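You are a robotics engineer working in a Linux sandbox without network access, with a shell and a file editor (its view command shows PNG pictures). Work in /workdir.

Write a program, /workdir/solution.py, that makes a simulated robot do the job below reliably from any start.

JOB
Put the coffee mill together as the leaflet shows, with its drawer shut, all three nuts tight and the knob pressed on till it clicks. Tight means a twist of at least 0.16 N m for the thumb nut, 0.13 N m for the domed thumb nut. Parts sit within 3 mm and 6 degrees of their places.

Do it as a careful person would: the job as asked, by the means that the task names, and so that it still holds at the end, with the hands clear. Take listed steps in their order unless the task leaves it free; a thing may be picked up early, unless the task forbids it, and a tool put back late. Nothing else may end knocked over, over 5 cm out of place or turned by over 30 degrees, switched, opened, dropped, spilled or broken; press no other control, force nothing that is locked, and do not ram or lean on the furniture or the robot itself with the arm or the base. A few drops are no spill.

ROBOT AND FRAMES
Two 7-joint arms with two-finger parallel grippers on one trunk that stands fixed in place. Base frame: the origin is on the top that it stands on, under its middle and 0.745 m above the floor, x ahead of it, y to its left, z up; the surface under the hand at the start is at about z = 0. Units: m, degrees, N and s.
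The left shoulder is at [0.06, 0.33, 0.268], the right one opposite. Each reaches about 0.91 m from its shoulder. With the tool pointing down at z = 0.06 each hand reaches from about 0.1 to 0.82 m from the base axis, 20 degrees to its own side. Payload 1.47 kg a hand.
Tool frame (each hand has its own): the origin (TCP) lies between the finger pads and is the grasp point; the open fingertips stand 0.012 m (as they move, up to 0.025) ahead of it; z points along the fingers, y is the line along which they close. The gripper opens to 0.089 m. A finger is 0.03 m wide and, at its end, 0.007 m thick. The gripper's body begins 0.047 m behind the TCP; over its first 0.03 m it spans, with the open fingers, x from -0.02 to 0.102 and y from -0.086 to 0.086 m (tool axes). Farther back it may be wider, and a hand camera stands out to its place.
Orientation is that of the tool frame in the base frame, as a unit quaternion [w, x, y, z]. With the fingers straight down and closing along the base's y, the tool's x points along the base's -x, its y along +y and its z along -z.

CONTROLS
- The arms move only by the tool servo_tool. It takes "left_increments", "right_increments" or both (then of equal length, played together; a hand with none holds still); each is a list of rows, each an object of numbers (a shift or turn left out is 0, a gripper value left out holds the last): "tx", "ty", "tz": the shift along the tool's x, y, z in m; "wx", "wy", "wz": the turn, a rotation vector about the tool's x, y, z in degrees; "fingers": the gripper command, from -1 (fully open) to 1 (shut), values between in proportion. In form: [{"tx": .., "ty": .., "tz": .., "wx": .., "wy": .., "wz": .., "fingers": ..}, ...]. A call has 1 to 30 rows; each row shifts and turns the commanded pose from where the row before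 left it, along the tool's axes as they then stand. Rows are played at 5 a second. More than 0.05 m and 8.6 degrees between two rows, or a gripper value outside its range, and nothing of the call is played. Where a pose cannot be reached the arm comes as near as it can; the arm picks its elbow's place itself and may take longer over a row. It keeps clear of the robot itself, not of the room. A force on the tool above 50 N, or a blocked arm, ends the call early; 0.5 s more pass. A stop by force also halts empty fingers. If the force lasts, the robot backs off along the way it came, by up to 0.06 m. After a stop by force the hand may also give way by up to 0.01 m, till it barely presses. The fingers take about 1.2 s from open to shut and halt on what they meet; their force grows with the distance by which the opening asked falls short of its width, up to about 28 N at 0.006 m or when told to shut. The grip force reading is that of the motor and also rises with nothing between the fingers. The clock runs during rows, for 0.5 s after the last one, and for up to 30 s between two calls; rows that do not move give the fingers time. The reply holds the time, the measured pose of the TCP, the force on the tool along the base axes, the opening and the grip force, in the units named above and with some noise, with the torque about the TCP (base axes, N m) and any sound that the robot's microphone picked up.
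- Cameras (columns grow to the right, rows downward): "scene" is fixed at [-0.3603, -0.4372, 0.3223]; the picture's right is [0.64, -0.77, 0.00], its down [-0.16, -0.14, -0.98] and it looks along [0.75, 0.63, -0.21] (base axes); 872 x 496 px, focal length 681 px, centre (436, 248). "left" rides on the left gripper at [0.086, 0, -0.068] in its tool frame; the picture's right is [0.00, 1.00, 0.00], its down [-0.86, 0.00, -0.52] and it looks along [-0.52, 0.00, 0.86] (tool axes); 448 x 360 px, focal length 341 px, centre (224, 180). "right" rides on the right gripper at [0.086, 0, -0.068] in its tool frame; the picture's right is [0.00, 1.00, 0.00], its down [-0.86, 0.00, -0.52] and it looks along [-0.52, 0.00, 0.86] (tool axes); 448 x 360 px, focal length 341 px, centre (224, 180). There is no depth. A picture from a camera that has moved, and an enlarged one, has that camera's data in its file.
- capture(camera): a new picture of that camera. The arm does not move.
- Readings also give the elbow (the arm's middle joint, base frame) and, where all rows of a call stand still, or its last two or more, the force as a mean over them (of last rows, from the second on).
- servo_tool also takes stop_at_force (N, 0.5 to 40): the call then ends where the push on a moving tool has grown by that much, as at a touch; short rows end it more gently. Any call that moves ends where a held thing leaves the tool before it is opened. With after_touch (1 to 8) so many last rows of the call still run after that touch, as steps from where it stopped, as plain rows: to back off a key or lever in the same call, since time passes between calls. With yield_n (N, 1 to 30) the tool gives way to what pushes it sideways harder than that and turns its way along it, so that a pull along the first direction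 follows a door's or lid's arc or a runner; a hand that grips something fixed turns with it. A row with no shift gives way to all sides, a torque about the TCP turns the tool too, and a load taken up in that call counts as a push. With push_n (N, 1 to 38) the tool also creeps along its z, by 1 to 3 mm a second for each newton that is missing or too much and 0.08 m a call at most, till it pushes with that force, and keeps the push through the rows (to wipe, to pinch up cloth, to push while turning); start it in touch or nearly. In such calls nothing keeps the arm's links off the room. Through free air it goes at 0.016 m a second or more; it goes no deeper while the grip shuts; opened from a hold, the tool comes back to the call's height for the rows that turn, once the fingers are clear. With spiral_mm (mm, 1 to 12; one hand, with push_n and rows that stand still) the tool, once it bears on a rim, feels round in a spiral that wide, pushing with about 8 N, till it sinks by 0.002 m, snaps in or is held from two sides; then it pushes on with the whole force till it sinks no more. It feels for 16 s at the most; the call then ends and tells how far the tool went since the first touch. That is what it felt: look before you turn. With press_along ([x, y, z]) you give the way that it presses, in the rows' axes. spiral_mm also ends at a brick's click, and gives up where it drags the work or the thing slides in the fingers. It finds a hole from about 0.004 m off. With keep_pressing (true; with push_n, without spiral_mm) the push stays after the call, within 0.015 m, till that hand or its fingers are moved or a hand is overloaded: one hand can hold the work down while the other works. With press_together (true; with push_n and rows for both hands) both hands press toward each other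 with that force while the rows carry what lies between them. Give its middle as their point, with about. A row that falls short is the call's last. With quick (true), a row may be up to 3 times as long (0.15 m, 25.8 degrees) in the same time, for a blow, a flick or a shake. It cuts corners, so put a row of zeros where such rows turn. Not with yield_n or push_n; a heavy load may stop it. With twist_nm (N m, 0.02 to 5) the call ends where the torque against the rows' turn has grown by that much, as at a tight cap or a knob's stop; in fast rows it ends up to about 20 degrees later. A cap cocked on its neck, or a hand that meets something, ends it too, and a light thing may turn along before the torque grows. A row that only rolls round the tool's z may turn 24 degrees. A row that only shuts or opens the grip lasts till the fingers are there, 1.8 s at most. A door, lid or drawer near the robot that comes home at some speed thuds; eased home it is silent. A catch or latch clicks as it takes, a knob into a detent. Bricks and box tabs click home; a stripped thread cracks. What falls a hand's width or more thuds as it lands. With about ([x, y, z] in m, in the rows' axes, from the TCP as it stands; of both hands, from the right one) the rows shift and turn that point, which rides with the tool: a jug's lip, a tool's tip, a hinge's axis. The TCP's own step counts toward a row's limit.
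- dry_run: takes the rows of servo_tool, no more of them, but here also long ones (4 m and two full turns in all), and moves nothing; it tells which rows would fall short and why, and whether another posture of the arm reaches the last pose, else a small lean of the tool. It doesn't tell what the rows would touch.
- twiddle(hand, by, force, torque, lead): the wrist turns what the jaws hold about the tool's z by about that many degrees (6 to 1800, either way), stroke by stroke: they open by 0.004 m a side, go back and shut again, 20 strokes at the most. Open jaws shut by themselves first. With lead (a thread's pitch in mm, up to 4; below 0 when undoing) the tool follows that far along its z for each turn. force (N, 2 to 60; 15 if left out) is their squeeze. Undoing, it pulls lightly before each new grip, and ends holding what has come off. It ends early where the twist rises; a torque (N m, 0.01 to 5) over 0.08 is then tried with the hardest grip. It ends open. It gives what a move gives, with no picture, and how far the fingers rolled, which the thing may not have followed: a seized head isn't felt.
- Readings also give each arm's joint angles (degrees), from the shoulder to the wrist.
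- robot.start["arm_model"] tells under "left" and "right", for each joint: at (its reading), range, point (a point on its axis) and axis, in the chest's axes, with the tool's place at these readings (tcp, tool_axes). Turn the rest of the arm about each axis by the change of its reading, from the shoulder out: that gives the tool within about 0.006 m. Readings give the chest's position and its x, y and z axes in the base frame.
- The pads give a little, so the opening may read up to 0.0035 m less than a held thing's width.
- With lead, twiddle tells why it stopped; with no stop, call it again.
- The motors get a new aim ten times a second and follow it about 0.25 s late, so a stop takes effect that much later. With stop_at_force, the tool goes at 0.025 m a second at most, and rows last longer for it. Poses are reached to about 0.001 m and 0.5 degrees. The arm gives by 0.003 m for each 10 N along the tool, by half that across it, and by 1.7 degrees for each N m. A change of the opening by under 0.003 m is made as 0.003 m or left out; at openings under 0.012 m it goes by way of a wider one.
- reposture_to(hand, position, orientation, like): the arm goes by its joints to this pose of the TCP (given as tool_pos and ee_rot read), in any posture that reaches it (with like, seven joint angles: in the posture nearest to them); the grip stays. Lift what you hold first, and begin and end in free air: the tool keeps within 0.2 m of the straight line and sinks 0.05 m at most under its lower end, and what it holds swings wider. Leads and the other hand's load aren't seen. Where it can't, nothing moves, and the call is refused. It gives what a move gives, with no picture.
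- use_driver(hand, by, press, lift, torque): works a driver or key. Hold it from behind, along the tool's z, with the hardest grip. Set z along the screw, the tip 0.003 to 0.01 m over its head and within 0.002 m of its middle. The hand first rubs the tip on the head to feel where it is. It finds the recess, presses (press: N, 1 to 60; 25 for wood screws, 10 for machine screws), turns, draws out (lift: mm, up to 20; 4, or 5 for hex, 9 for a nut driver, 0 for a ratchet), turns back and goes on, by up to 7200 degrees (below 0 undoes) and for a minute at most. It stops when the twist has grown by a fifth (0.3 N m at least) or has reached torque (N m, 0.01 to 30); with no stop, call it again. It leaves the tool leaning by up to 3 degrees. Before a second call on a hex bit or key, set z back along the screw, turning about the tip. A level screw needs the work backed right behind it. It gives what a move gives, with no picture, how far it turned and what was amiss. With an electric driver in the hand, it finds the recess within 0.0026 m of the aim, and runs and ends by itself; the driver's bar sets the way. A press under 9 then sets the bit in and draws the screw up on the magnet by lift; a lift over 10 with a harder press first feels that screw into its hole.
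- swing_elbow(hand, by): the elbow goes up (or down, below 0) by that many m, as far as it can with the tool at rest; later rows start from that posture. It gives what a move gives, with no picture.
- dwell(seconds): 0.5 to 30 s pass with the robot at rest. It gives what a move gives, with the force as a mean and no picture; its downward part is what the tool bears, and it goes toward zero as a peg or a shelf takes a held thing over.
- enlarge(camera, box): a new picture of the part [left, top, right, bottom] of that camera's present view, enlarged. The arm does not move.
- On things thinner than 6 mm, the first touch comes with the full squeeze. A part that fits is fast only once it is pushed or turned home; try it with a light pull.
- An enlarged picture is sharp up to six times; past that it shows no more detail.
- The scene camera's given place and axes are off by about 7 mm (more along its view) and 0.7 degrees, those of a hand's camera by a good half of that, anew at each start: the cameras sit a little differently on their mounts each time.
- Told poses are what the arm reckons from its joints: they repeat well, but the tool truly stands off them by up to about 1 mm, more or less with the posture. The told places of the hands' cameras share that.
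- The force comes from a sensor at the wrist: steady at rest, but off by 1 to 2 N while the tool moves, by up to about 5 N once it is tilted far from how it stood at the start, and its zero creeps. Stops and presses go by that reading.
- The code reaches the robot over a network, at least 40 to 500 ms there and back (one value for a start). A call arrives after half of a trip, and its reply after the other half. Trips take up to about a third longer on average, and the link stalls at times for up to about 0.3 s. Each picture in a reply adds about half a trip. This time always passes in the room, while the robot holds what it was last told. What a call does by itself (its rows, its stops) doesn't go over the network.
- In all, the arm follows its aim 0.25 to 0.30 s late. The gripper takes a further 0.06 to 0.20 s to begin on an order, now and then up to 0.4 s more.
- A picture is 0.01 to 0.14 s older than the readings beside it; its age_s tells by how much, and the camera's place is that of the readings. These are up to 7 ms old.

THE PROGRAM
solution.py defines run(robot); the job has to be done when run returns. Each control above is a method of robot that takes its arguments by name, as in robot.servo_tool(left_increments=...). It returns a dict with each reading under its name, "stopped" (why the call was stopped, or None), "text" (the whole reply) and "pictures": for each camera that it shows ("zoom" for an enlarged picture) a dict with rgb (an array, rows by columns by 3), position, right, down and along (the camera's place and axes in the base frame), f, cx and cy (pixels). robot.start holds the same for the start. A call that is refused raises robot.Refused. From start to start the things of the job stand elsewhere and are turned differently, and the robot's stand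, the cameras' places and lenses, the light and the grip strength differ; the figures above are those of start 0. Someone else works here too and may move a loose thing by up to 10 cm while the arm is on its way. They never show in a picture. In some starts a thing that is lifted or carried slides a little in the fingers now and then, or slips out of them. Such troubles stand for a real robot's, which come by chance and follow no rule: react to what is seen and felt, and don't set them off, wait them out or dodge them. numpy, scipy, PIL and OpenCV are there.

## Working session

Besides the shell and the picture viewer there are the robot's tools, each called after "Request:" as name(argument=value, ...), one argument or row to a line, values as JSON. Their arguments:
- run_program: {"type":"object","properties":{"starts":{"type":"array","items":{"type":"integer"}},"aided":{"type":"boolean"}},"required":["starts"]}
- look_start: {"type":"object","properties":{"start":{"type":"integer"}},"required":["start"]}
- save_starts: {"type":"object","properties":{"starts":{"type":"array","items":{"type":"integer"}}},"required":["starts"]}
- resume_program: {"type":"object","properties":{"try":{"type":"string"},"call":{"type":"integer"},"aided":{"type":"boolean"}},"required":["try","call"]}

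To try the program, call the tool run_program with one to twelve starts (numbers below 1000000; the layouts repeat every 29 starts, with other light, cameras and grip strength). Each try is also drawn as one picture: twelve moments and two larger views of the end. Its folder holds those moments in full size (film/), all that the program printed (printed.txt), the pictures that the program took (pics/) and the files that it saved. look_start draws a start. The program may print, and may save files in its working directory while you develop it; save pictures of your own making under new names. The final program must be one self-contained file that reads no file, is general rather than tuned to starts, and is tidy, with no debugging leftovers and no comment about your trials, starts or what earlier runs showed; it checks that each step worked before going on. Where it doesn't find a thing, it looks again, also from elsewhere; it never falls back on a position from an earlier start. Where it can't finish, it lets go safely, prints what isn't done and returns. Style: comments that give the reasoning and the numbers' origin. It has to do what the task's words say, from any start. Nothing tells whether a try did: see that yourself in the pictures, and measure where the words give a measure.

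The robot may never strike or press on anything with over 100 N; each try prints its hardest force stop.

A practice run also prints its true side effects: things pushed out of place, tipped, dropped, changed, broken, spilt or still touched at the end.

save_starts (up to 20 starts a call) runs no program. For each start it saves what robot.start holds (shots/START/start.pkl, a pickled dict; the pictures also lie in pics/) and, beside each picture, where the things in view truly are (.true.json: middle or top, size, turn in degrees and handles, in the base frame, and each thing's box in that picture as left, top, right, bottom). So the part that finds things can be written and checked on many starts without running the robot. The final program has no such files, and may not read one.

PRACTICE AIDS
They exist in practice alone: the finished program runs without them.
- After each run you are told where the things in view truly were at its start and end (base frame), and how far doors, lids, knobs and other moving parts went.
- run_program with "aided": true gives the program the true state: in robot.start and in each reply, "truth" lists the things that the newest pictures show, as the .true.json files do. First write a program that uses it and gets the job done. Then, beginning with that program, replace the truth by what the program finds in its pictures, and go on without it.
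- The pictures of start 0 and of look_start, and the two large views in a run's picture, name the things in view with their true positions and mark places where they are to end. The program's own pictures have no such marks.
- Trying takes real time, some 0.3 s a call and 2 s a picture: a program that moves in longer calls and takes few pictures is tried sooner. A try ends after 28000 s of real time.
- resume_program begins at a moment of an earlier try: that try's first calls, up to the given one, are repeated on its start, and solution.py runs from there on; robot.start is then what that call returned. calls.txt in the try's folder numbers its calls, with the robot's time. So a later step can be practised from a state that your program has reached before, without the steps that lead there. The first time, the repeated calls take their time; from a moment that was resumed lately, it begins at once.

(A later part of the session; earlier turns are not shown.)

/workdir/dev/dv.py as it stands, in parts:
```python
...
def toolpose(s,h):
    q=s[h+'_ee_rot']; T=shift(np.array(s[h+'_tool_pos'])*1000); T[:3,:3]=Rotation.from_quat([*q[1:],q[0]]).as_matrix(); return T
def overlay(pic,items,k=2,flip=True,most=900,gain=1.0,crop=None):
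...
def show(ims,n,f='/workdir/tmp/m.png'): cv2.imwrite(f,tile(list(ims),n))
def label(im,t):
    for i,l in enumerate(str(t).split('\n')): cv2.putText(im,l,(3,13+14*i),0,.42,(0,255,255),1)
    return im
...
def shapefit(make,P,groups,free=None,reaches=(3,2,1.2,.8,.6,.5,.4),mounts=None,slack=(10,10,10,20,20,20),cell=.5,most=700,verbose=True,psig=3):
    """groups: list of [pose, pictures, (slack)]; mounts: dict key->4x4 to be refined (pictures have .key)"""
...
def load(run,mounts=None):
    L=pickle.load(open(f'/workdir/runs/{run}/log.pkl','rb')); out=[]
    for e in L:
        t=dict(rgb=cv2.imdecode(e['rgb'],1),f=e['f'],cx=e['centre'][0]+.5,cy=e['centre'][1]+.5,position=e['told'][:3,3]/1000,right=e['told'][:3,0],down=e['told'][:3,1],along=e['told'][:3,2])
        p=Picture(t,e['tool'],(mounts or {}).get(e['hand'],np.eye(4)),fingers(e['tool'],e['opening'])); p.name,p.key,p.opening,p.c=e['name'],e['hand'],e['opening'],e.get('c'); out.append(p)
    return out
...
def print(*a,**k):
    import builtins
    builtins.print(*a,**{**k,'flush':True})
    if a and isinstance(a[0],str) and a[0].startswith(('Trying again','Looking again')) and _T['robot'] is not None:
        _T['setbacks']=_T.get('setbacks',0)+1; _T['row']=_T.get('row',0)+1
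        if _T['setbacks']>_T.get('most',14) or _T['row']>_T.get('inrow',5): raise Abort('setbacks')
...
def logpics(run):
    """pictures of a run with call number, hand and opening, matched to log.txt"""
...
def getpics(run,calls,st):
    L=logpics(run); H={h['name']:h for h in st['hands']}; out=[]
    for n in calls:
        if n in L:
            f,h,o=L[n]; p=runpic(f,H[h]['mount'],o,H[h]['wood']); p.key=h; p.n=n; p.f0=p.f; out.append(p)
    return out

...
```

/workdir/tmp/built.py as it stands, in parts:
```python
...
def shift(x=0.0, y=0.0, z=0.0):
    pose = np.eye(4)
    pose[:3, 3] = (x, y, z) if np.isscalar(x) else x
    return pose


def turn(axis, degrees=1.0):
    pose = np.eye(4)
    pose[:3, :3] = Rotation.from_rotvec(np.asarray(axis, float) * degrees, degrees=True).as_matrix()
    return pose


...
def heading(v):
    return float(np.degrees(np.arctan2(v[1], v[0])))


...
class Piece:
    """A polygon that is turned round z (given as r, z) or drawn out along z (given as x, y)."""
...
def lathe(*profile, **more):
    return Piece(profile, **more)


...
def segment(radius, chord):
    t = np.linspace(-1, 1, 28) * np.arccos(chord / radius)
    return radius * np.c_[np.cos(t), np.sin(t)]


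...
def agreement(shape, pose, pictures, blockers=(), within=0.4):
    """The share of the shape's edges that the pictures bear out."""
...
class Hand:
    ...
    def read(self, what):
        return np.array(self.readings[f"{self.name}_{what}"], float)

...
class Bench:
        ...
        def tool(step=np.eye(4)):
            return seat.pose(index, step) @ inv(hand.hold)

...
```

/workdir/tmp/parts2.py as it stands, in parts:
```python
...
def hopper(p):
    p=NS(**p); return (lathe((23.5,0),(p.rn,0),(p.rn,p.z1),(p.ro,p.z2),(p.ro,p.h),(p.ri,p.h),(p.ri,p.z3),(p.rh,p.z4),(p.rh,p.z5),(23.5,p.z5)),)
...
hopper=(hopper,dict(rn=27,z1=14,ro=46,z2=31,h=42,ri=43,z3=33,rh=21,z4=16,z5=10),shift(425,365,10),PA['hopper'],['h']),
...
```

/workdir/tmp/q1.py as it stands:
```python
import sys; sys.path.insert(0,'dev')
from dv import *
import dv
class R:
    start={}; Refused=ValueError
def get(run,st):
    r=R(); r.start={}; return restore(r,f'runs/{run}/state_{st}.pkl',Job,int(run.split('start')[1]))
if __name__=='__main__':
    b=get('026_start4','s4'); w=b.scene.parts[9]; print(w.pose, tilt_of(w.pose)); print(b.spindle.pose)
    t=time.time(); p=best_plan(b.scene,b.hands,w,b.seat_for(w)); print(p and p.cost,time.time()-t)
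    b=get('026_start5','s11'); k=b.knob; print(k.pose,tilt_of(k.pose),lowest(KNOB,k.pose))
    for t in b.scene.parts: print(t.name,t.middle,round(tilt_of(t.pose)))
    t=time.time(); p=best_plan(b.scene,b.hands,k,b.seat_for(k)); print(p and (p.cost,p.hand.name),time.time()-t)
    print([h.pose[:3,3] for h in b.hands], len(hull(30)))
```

View /workdir/tmp/m.png

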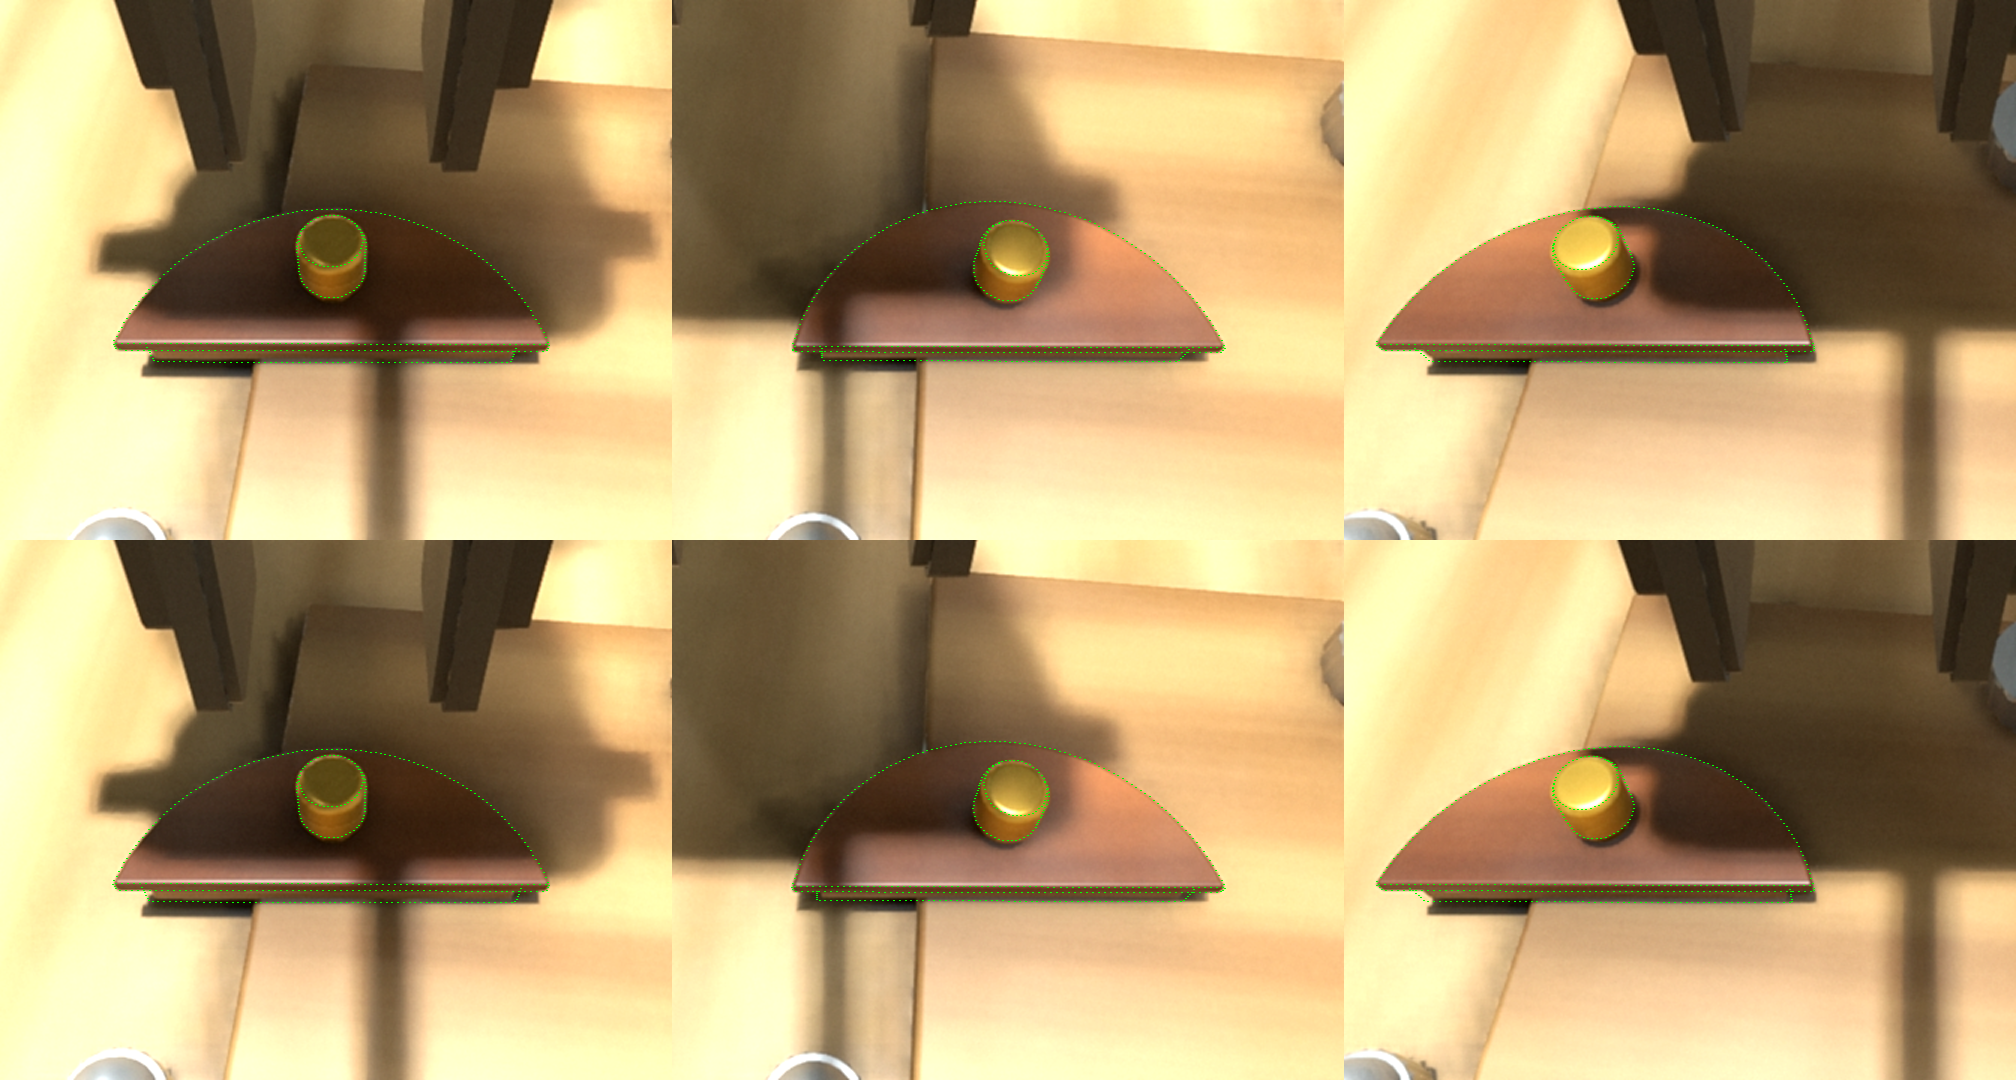

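```bash
cd /workdir; cat > tmp/q10.py <<'E'
import sys; sys.path.insert(0,'tmp')
from q1 import *
import re
for f in sorted(glob.glob('runs/0[23]*/printed.txt')):
    t=open(f).read()
    m=re.search(r'to seat hopper.*?inspect hopper[^\n]*',t,re.S)
    if not m: continue
    s=m.group(0); run=f.split('/')[1]
    ls=[l for l in s.split('\n') if re.search('gripped|in hand|fed|inspect|felt',l)]
    n=int(re.search(r'#(\d+) fed',s).group(1)); hand=re.search(r'plan hopper (\w+)',s).group(1)
    for l in open(f'runs/{run}/log.txt'):
        if l.startswith(f'#{n} '):
            q=eval(re.search(hand+r'_ee_rot: (\[.*?\])',l).group(1)); p=eval(re.search(hand+r'_tool_pos: (\[.*?\])',l).group(1))
    try: st=pickle.load(open(f'runs/{run}/state_s3.pkl','rb'))
    except Exception: continue
    T=toolpose({'a_ee_rot':q,'a_tool_pos':p},'a'); C=st['case']; H=st['parts'][3][0]; R_=st['parts'][2][0]
    print(run,hand,re.search(r'grip (\[.*?\])',s).group(1),'tool y in mill',round(heading((inv(C)@T)[:,1])),'hopper off (tool)',((H-C)[:3,3]@T[:3,:3])[:2],'ring',((R_-C)[:3,3]@T[:3,:3])[:2],'tcp->case',(inv(T)@C)[:2,3])
    for l in ls[:2]+ls[-2:]: print('    ',l[:90])
E
python3 tmp/q10.py
```

```text
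023_start7 left [-0.  43.4 57.6] tool y in mill 135 hopper off (tool) [ 0.56 -0.85] ring [-0.47  0.1 ] tcp->case [ -0.68 -42.02]
     #373 gripped False 5.5 5.2 [-0.1  0.4  0.3] 
     #374 in hand 0.8 [1.3 0.1 0.2] [ 0.1 -0.3  0.1] [v29]
     #401 fed True [ 0.2 -0.6 -0.1] 
     #414 inspect hopper 0.86 [-0.2 -0.8 -0.1] 0.0 [('case', [340, 90, 71], -90.0), ('hopper', 
025_start1 left [ 0.  43.4 57.6] tool y in mill 180 hopper off (tool) [-0.17 -1.06] ring [ 0.01 -1.21] tcp->case [ 0.62 44.47]
     #400 gripped False 5.6 5.2 [-0.4  0.4  0.2] 
     #401 in hand 0.79 [-0.2 -0.  -0. ] [-0.  -0.3 -0. ] [v33]
     #458 fed True [ 0.5 -0.2 -0.2] 
     #470 inspect hopper 0.86 [ 0.7  0.  -0.3] 0.0 [('case', [290, 40, 71], -90.0), ('hopper', 
025_start3 left [ 0.  43.4 57.6] tool y in mill -120 hopper off (tool) [-0.45 -1.43] ring [-0.08  0.22] tcp->case [ 0.14 43.37]
     #373 gripped False 5.7 5.2 [ 0.1  0.8 -0.2] 
     #374 in hand 0.68 [-0.5 -0.4  0.9] [-0.3 -0.1 -0.1] [v29]
     #401 fed True [ 0.6 -0.3 -2.4] 
     #413 inspect hopper 0.79 [ 0.6  1.3 -0.3] 0.0 [('case', [340, 90, 71], -90.0), ('hopper', 
025_start7 left [ 0.  43.4 57.6] tool y in mill -60 hopper off (tool) [1.15 0.45] ring [1.01 0.34] tcp->case [-134.52  407.54]
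     #443 gripped False 5.5 5.2 [0.3 0.3 0.1] 
     #444 in hand 0.71 [-0.5 -0.3  0.6] [-0.5 -0.1 -0.1] [v35]
     #570 fed False [-0.7 -0.6 -3. ] 
     #582 inspect hopper 0.82 [1.3 0.2 0.1] 0.0 [('case', [340, 90, 71], -90.0), ('hopper', [34
026_start4 left [-0.  43.4 57.6] tool y in mill 180 hopper off (tool) [ 1.55 -0.39] ring [ 0.71 -0.87] tcp->case [ -0.46 -42.18]
     #305 gripped False 5.7 5.2 [ 0.1 -0.1  0.4] 
     #306 in hand 0.79 [0.8 0.1 0.2] [ 0.1 -0.1  0.2] [v20]
     #334 fed True [ 0.3 -0.2 -0. ] 
     #346 inspect hopper 0.91 [ 0.  -1.5  0. ] 0.0 [('case', [338, 44, 71], -90.0), ('hopper', 
026_start5 left [-0.  43.4 57.6] tool y in mill -120 hopper off (tool) [0.27 0.95] ring [ 0.57 -0.08] tcp->case [ -0.2  -43.37]
     #286 gripped False 5.7 5.2 [ 0.2  0.3 -0.2] 
     #287 in hand 0.81 [0.4 0.5 0.3] [-0.1 -0.1  0.3] [v20]
     #314 fed True [-0.1 -0.6  0.7] 
     #326 inspect hopper 0.91 [-0.3 -0.9 -0.5] 0.0 [('case', [332, 97, 71], -91.0), ('hopper', 
026_start7 left [-0.  43.4 57.6] tool y in mill -180 hopper off (tool) [0.71 0.9 ] ring [ 0.33 -0.66] tcp->case [ -1.05 -43.85]
     #318 gripped False 5.5 5.2 [ 0.4 -0.2  0.6] 
     #319 in hand 0.81 [0.8 0.3 0.2] [ 0.2 -0.  -0. ] [v22]
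     #394 fed True [-0.7 -0.4  0.3] 
     #406 inspect hopper 0.88 [-1.3 -0.3  0.2] 0.0 [('case', [340, 90, 71], -90.0), ('hopper', 
030_start29 left [ 0.  43.4 57.6] tool y in mill -120 hopper off (tool) [ 1.74 -0.16] ring [ 0.17 -0.07] tcp->case [-1.02 43.18]
     #528 gripped False 5.6 5.2 [-0.2  0.1 -0.5] 
     #529 in hand 0.81 [ 0.6 -0.3  0.1] [-0.2 -0.1 -0.1] [v43]
     #560 fed True [ 0.1 -0.4 -2.2] 
     #572 inspect hopper 0.87 [ 1.4 -0.8  0. ] 0.0 [('case', [367, 184, 71], -86.0), ('hopper',
030_start32 left [ 0.  43.4 57.6] tool y in mill -120 hopper off (tool) [ 1.15 -1.37] ring [ 0.76 -0.46] tcp->case [-1.68 44.56]
     #356 gripped False 5.6 5.2 [ 0.2 -0.1 -0.1] 
     #357 in hand 0.81 [ 0.4 -0.6 -0.1] [-0.  -0.3 -0. ] [v28]
     #385 fed True [-0.  -0.2  0. ] 
     #397 inspect hopper 0.91 [ 1.   0.6 -0.2] 0.0 [('case', [340, 90, 71], -90.0), ('hopper', 
030_start38 left [-0.  43.4 57.6] tool y in mill 165 hopper off (tool) [0.8 0.9] ring [ 0.24 -0.47] tcp->case [  0.23 -43.1 ]
     #553 gripped False 5.8 5.2 [-0.2 -0.5  0. ] 
     #554 in hand 0.82 [ 0.1  0.6 -0.1] [ 0.1 -0.2  0.2] [v42]
     #612 fed True [-0.2 -0.  -1.9] 
     #626 inspect hopper 0.9 [-1.1 -0.5  0.1] 0.0 [('case', [340, 90, 71], -90.0), ('hopper', [
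```

```bash
cd /workdir; grep -h "inspect bridge\|base bridge" runs/02[3-9]*/printed.txt runs/030*/printed.txt | cut -c1-90; cat > tmp/q11.py <<'E'
import sys; sys.path.insert(0,'tmp')
from q1 import *
ims=[]
for run,calls in (('030_start32',[452,455,458,738,741,802,805]),('030_start29',[1061,1063,1066,1069])):
    L=logpics(run); print([n for n in L if 445<n<461 or 733<n<746 or 797<n<810] if '32' in run else '')
    for n in calls:
        if n in L:
            im=cv2.imread(L[n][0]); im=np.clip(255*(im/255.)**.6,0,255).astype(np.uint8)[::-1,::-1]
            ims.append(label(im.copy(),n))
show(ims,3)
E
python3 tmp/q11.py
```

```text
#480 inspect bridge bar 0.81 [ 0.5 -0.1 -0.1] 0.1 [('case', [340, 90, 71], -90.0), ('bar',
#537 inspect bridge bar 0.74 [ 0.7 -0.7 -0.6] 1.9 [('case', [290, 40, 71], -90.0), ('bar',
#497 inspect bridge bar 0.81 [ 0.2  0.6 -0.2] 0.0 [('case', [340, 90, 71], -90.0), ('bar',
#645 inspect bridge bar 0.8 [ 0.7  0.5 -0.1] 0.0 [('case', [340, 90, 71], -90.0), ('bar', 
#405 inspect bridge bar 0.82 [-0.1 -0.3 -0.3] 0.1 [('case', [338, 44, 71], -90.0), ('bar',
#392 inspect bridge bar 0.76 [ 0.8  0.1 -0.2] 0.1 [('case', [332, 97, 71], -91.0), ('bar',
#467 inspect bridge bar 0.77 [ 0.8 -0.4 -0.4] 0.1 [('case', [340, 90, 71], -90.0), ('bar',
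#634 inspect bridge bar 0.8 [ 0.4 -0.6 -0.2] 0.2 [('case', [367, 184, 71], -86.0), ('bar',
#942 base bridge bar 0.8 [-0.5 -0.  -0.5] -0.03 [v93]
#972 base bridge bar 0.83 [-0.2 -0.1 -0.2] -0.17 [v100]
#1009 base bridge bar 0.79 [ 0.8 -0.3  0.4] 0.24 [v108]
#1073 base bridge bar 0.77 [-0.8  0.3 -0.5] -0.12 [v119]
#1189 base bridge bar 0.77 [-0.2  0.  -0.5] -0.1 [v136]
#460 inspect bridge bar 0.8 [-0.1  0.2 -0.4] 1.8 [('case', [340, 90, 71], -90.0), ('bar', 
#745 base bridge bar 0.82 [-0.9  0.2  0.4] -0.38 [v80]
#809 base bridge bar 0.73 [ 0.7  0.3 -0.1] 0.58 [v90]
#933 base bridge bar 0.72 [ 0.4 -0.1 -0.4] 0.07 [v99]
#1002 base bridge bar 0.84 [-0.  -0.1 -0.3] -0.08 [v109]
#689 inspect bridge bar 0.78 [ 0.3 -0.4  0. ] 0.5 [('case', [340, 90, 71], -90.0), ('bar',
[449, 450, 452, 453, 455, 456, 734, 735, 737, 738, 740, 741, 798, 799, 801, 802, 804, 805]
```

View /workdir/tmp/m.png

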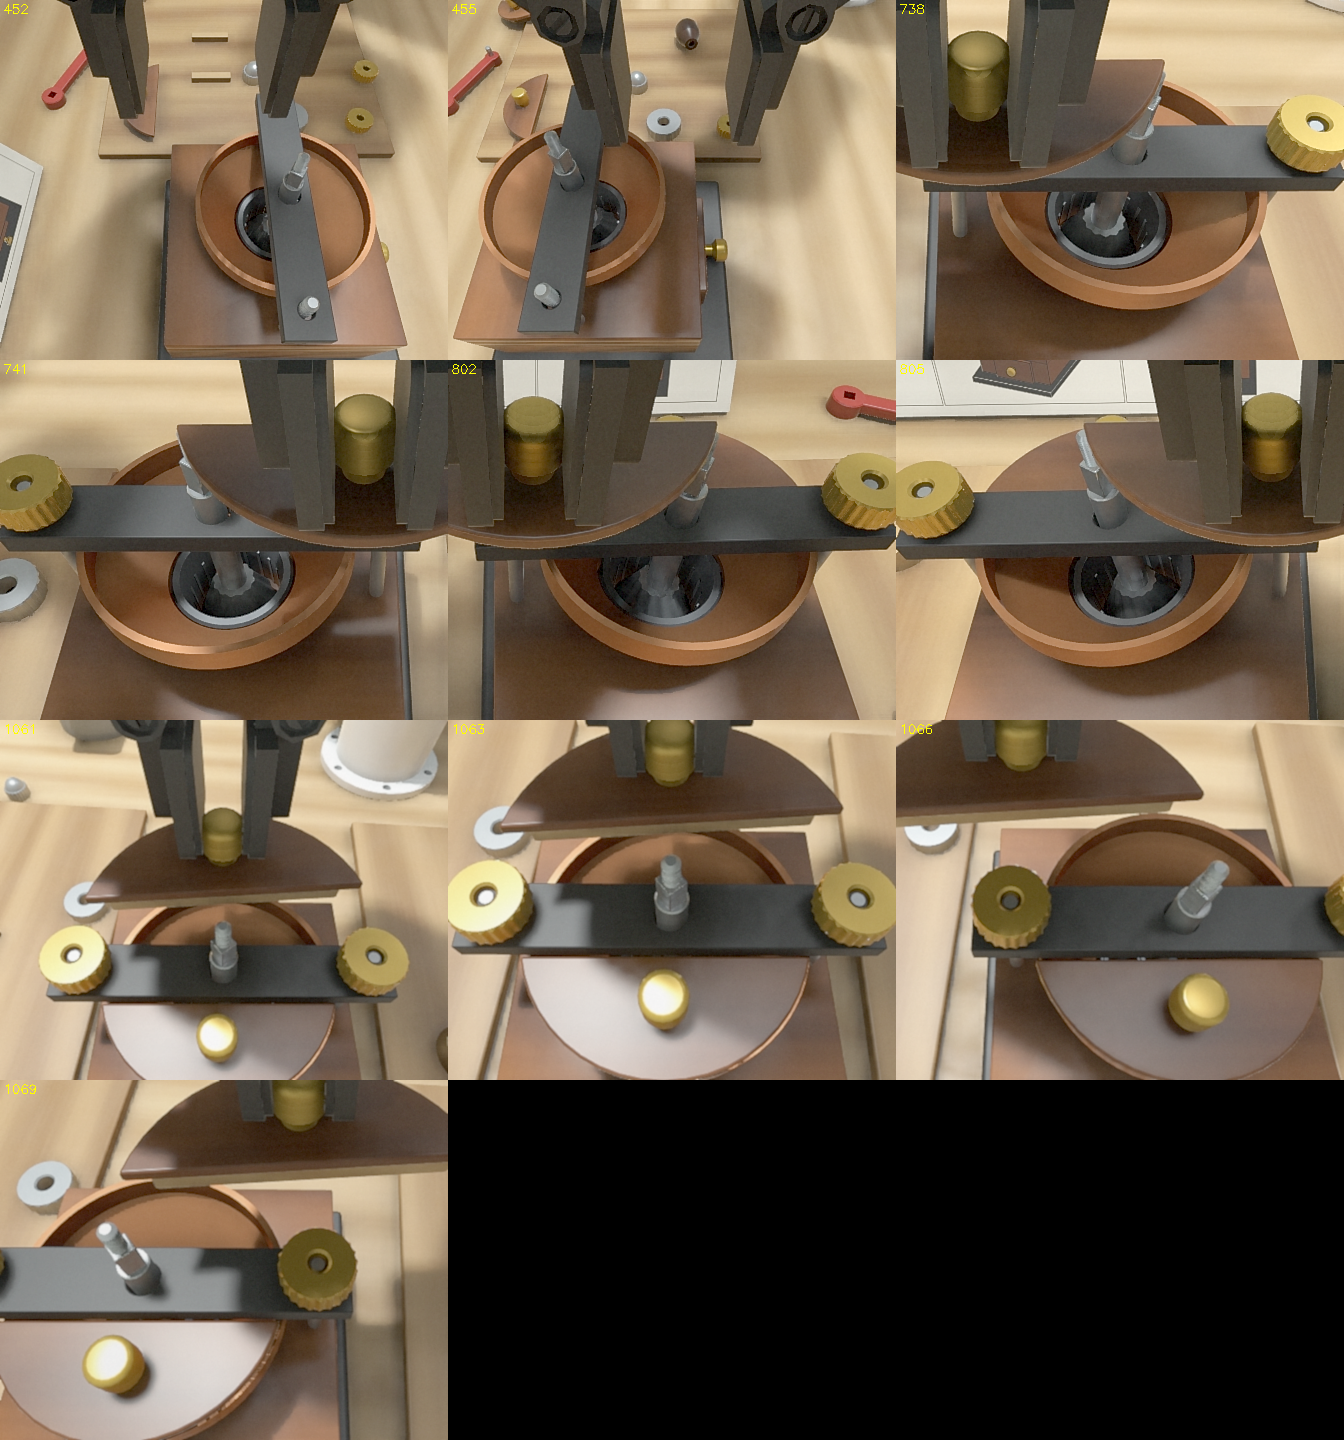

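```bash
cd /workdir; cat > tmp/q9.py <<'E'
import sys; sys.path.insert(0,'tmp')
from q1 import *
st=pickle.load(open('runs/030_start32/state_s7.pkl','rb'))
P=getpics('030_start32',[735,746,752,799,810],st)
def make(P): return [Piece(segment(P['R'],P['c']),(P['h'],10.5)),Piece(segment(P['r'],P['c2']),(0,P['h'])),
   lathe((0, 10.5), (4.9, 10.5), (4.9, 14.8), (5.9, 14.8), (6.9, 15.8), (6.9, 25), (6.3, 26.4), (4.9, 27), (0, 27), at=shift(P['k']))]
ims=[]
p=P[1]
grip=shift(33,0,38.9)@DOWN@turn(Z,180)
best=max(((agreement(LID,T:=fit(LID,p.tool@inv(shift(33,0,38.9)@DOWN@turn(Z,s)),[p],slack=(2,1,2,1,3,2)),[p]),s,T) for s in (0,180)),key=lambda x:x[0]); print(best[:2])
for r0 in (41,42,43):
    g=[[best[2].copy(),[p],(.5,.5,.3,.3,.3,1)]]
    P0=dict(R=46.4,c=11.5,h=7.3,r=r0,c2=12.4,k=26.3)
    Q,S=shapefit(make,P0,g,free=['r','R','c','k'],reaches=(.8,.6,.5,.4,.3))
    q=p; im=overlay(q,[(S,g[0][0])],3,gain=2,most=300); ims.append(im[400:900])
show(ims,1)
E
python3 tmp/q9.py
```

```text
(0.8053777407123446, 180)
{'R': 46.74, 'c': 11.9, 'h': 7.3, 'r': 41.71, 'c2': 12.4, 'k': 26.75}
median resid 0.116 clear 0.99
 pose [348.48  88.54 159.18] [ 0.18 -0.02  0.11]
{'R': 46.74, 'c': 11.9, 'h': 7.3, 'r': 41.71, 'c2': 12.4, 'k': 26.75}
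median resid 0.116 clear 0.99
 pose [348.48  88.54 159.18] [ 0.18 -0.02  0.11]
{'R': 46.74, 'c': 11.91, 'h': 7.3, 'r': 42.2, 'c2': 12.4, 'k': 26.76}
median resid 0.137 clear 0.99
 pose [348.48  88.54 159.18] [ 0.17 -0.02  0.12]
```

View /workdir/tmp/m.png

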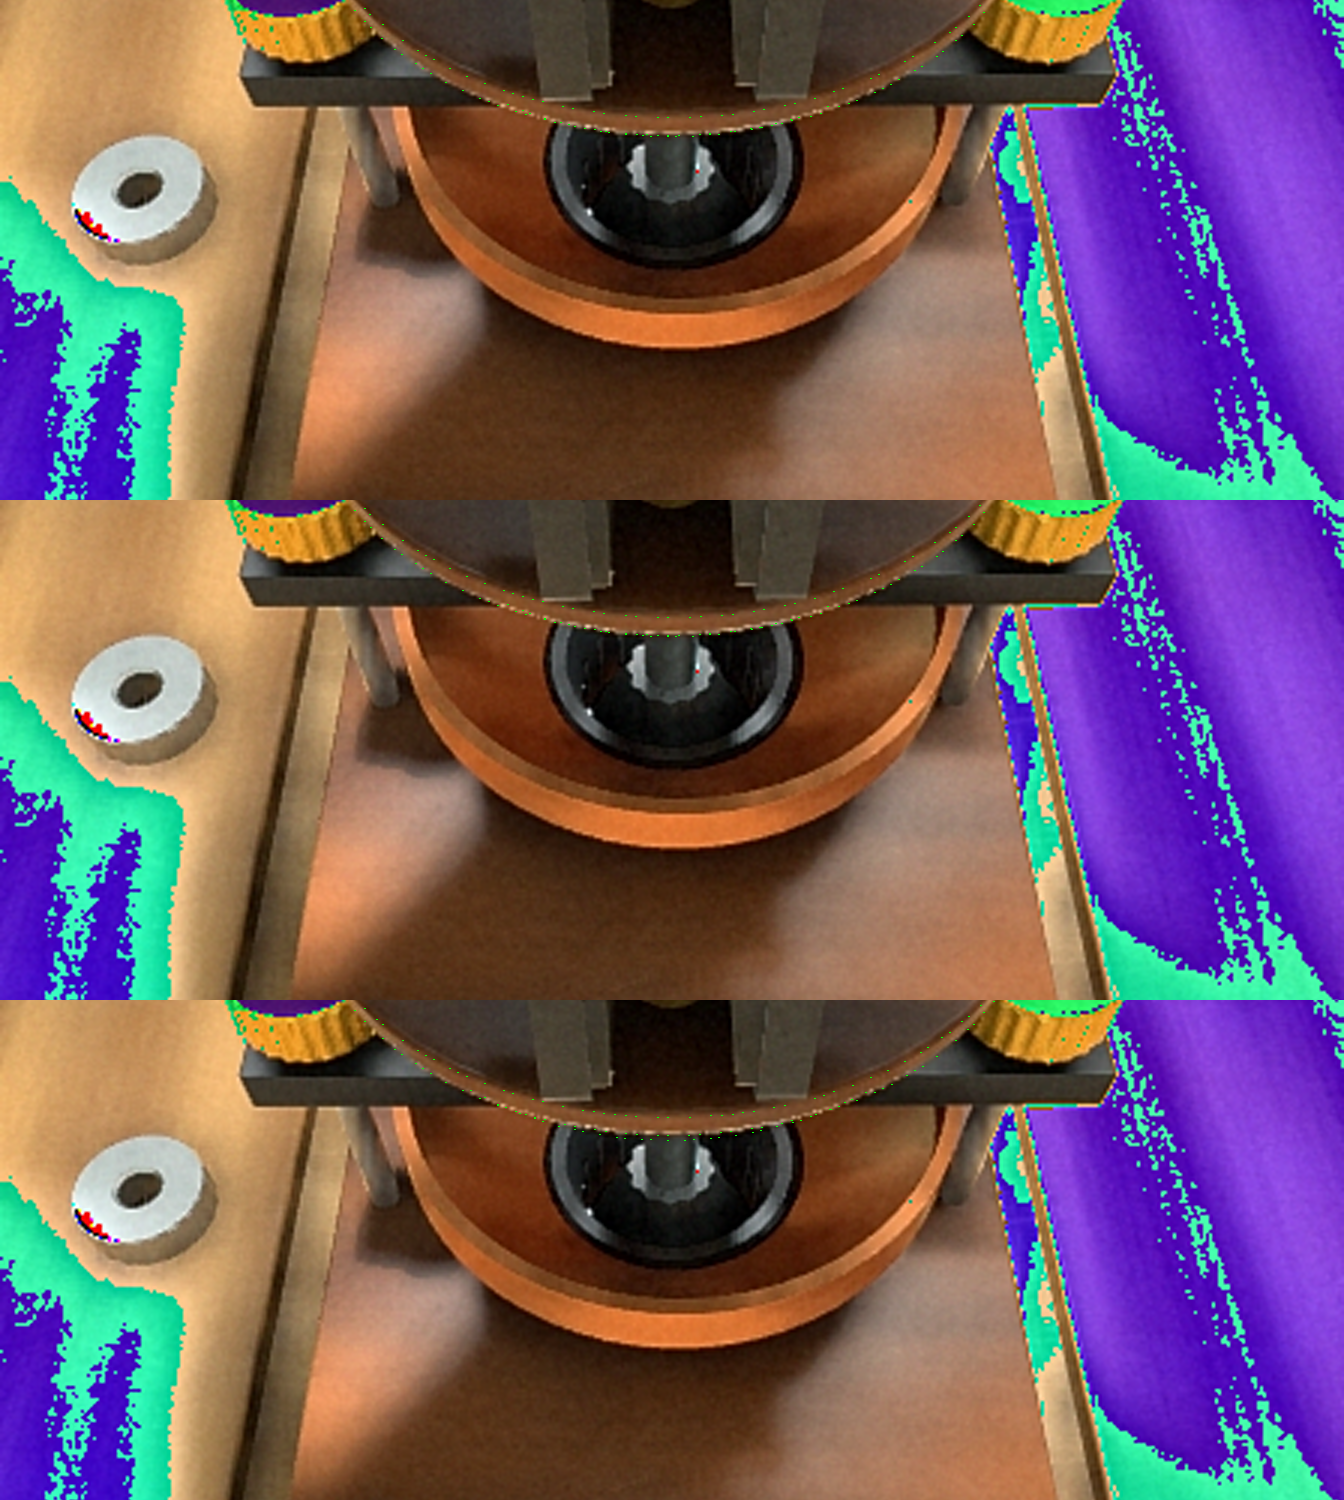

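```bash
cd /workdir; tail -n +199 runs/030_start32/printed.txt | grep -v "felt round\|in hand" | cut -c1-150 | head -30; grep twiddle runs/030_start3[28]/printed.txt | cut -c1-210 | head -24
```

```text
Trying again, as the half lid doesn't go on.
#918 to seat half lid 2.2 tilt 0 
#933 case 0.79 [-0.3 -0.  -0. ] -0.04 [v97]
#933 base hopper 0.91 [ 0.2 -0.  -0.1] 0.0 [v98]
#933 base bridge bar 0.72 [ 0.4 -0.1 -0.4] 0.07 [v99]
#945 fed True [ 0.   0.7 14.8] 
Trying again, as the half lid doesn't go on.
#984 to seat half lid 4.2 tilt 0 
#1002 case 0.88 [-0.1  0.   0.1] 0.0 [v107]
#1002 base hopper 0.88 [ 0.1 -0.   0. ] -0.0 [v108]
#1002 base bridge bar 0.84 [-0.  -0.1 -0.3] -0.08 [v109]
#1014 fed True [ 0.   0.8 16.1] 
Trying again, as the half lid doesn't go on.
Trying again, as no way was found to handle the half lid.
#1063 case 0.83 [ 0.   0.3 -0.1] 0.04 [v115]
#1063 on mill half lid [317.6  90.4] 0.0 [v116]
#1063 on mill half lid [300.  44.] 0.72 [v117]
Trying again, as no way was found to handle the half lid.
#1074 case 0.7 [ 0.5 -0.   0.1] 0.02 [v118]
#1074 on mill half lid [319.8  69.7] 0.35 [v119]
#1074 on mill half lid [308.  28.] 0.0 [v120]
#1074 on mill half lid [404.  80.] 0.49 [v121]
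#1074 on mill half lid [268. 128.] 0.72 [v122]
Trying again, as no way was found to handle the half lid.
ABORT setbacks
real 3185 cpu 121
runs/030_start32/printed.txt:#528 twiddle the twist at the wrist rose to the torque asked for [ 0.2 -0.2 -2.4] 107 35.2 [ 0.  -0.6  0. ] ['fingers rolled: 614.0', 'strokes: 9'] [('case', [340, 90, 71], -90.0), 
runs/030_start32/printed.txt:#562 twiddle None [-0.  -1.  -1.1] -59 35.9 [ 0.1 -0.8 -0.1] ['fingers rolled: 720.0', 'strokes: 5'] [('case', [340, 90, 71], -90.0), ('nut', [348, 35, 139], 14.0), ('nut', [225, -1
runs/030_start32/printed.txt:#565 twiddle None [ 0.3 -0.5 -2.7] -75 35.9 [ 0.1 -0.6  0.2] ['fingers rolled: 556.0', 'strokes: 4'] [('case', [340, 90, 71], -90.0), ('nut', [348, 35, 138], 179.0), ('nut', [225, -
runs/030_start32/printed.txt:#641 twiddle None [ 0.6  0.1 -2.3] -60 35.5 [-0.5 -0.4 -0.5] ['fingers rolled: 720.0', 'strokes: 5'] [('case', [340, 90, 71], -90.0), ('nut', [348, 35, 138], 178.0), ('nut', [348, 1
runs/030_start32/printed.txt:#646 twiddle None [ 0.8 -0.1 -4.2] -32 35.5 [-0.5 -0.4 -0.4] ['fingers rolled: 720.0', 'strokes: 6'] [('case', [340, 90, 71], -90.0), ('nut', [348, 35, 138], 178.0), ('nut', [348, 1
runs/030_start32/printed.txt:#651 twiddle None [ 0.2  0.5 -6.9] -59 35.5 [-0.5 -0.3 -0.6] ['fingers rolled: 720.0', 'strokes: 5'] [('case', [340, 90, 71], -90.0), ('nut', [348, 35, 138], 178.0), ('nut', [348, 1
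runs/030_start32/printed.txt:#656 twiddle the twist at the wrist rose to the torque asked for [ 0.8  0.2 -7.3] -66 35.5 [-0.2 -0.2 -0.5] ['fingers rolled: 86.0', 'strokes: 3'] [('case', [340, 90, 71], -90.0), (
runs/030_start32/printed.txt:#685 twiddle the twist at the wrist rose to the torque asked for [ 0.3 -0.3  0. ] 13 35.5 [ 0.2 -0.6  0.1] ['fingers rolled: 146.0', 'strokes: 3'] [('case', [340, 90, 71], -90.0), (
runs/030_start38/printed.txt:#754 twiddle None [-0.5 -0.4 -2.3] -59 35.5 [ 0.1 -0.4 -0.3] ['fingers rolled: 720.0', 'strokes: 5'] [('case', [340, 90, 71], -90.0), ('nut', [348, 35, 141], 121.0), ('nut', [206, -
runs/030_start38/printed.txt:#759 twiddle None [-0.3 -0.6  0.4] -52 35.2 [ 0.1 -0.4 -0.3] ['fingers rolled: 720.0', 'strokes: 6'] [('case', [340, 90, 71], -90.0), ('nut', [348, 35, 139], 127.0), ('nut', [206, -
runs/030_start38/printed.txt:#764 twiddle None [-0.6 -0.5 -1.4] -48 35.5 [ 0.1 -0.4  0. ] ['fingers rolled: 720.0', 'strokes: 5'] [('case', [340, 90, 71], -90.0), ('nut', [348, 35, 137], 134.0), ('nut', [206, -
```

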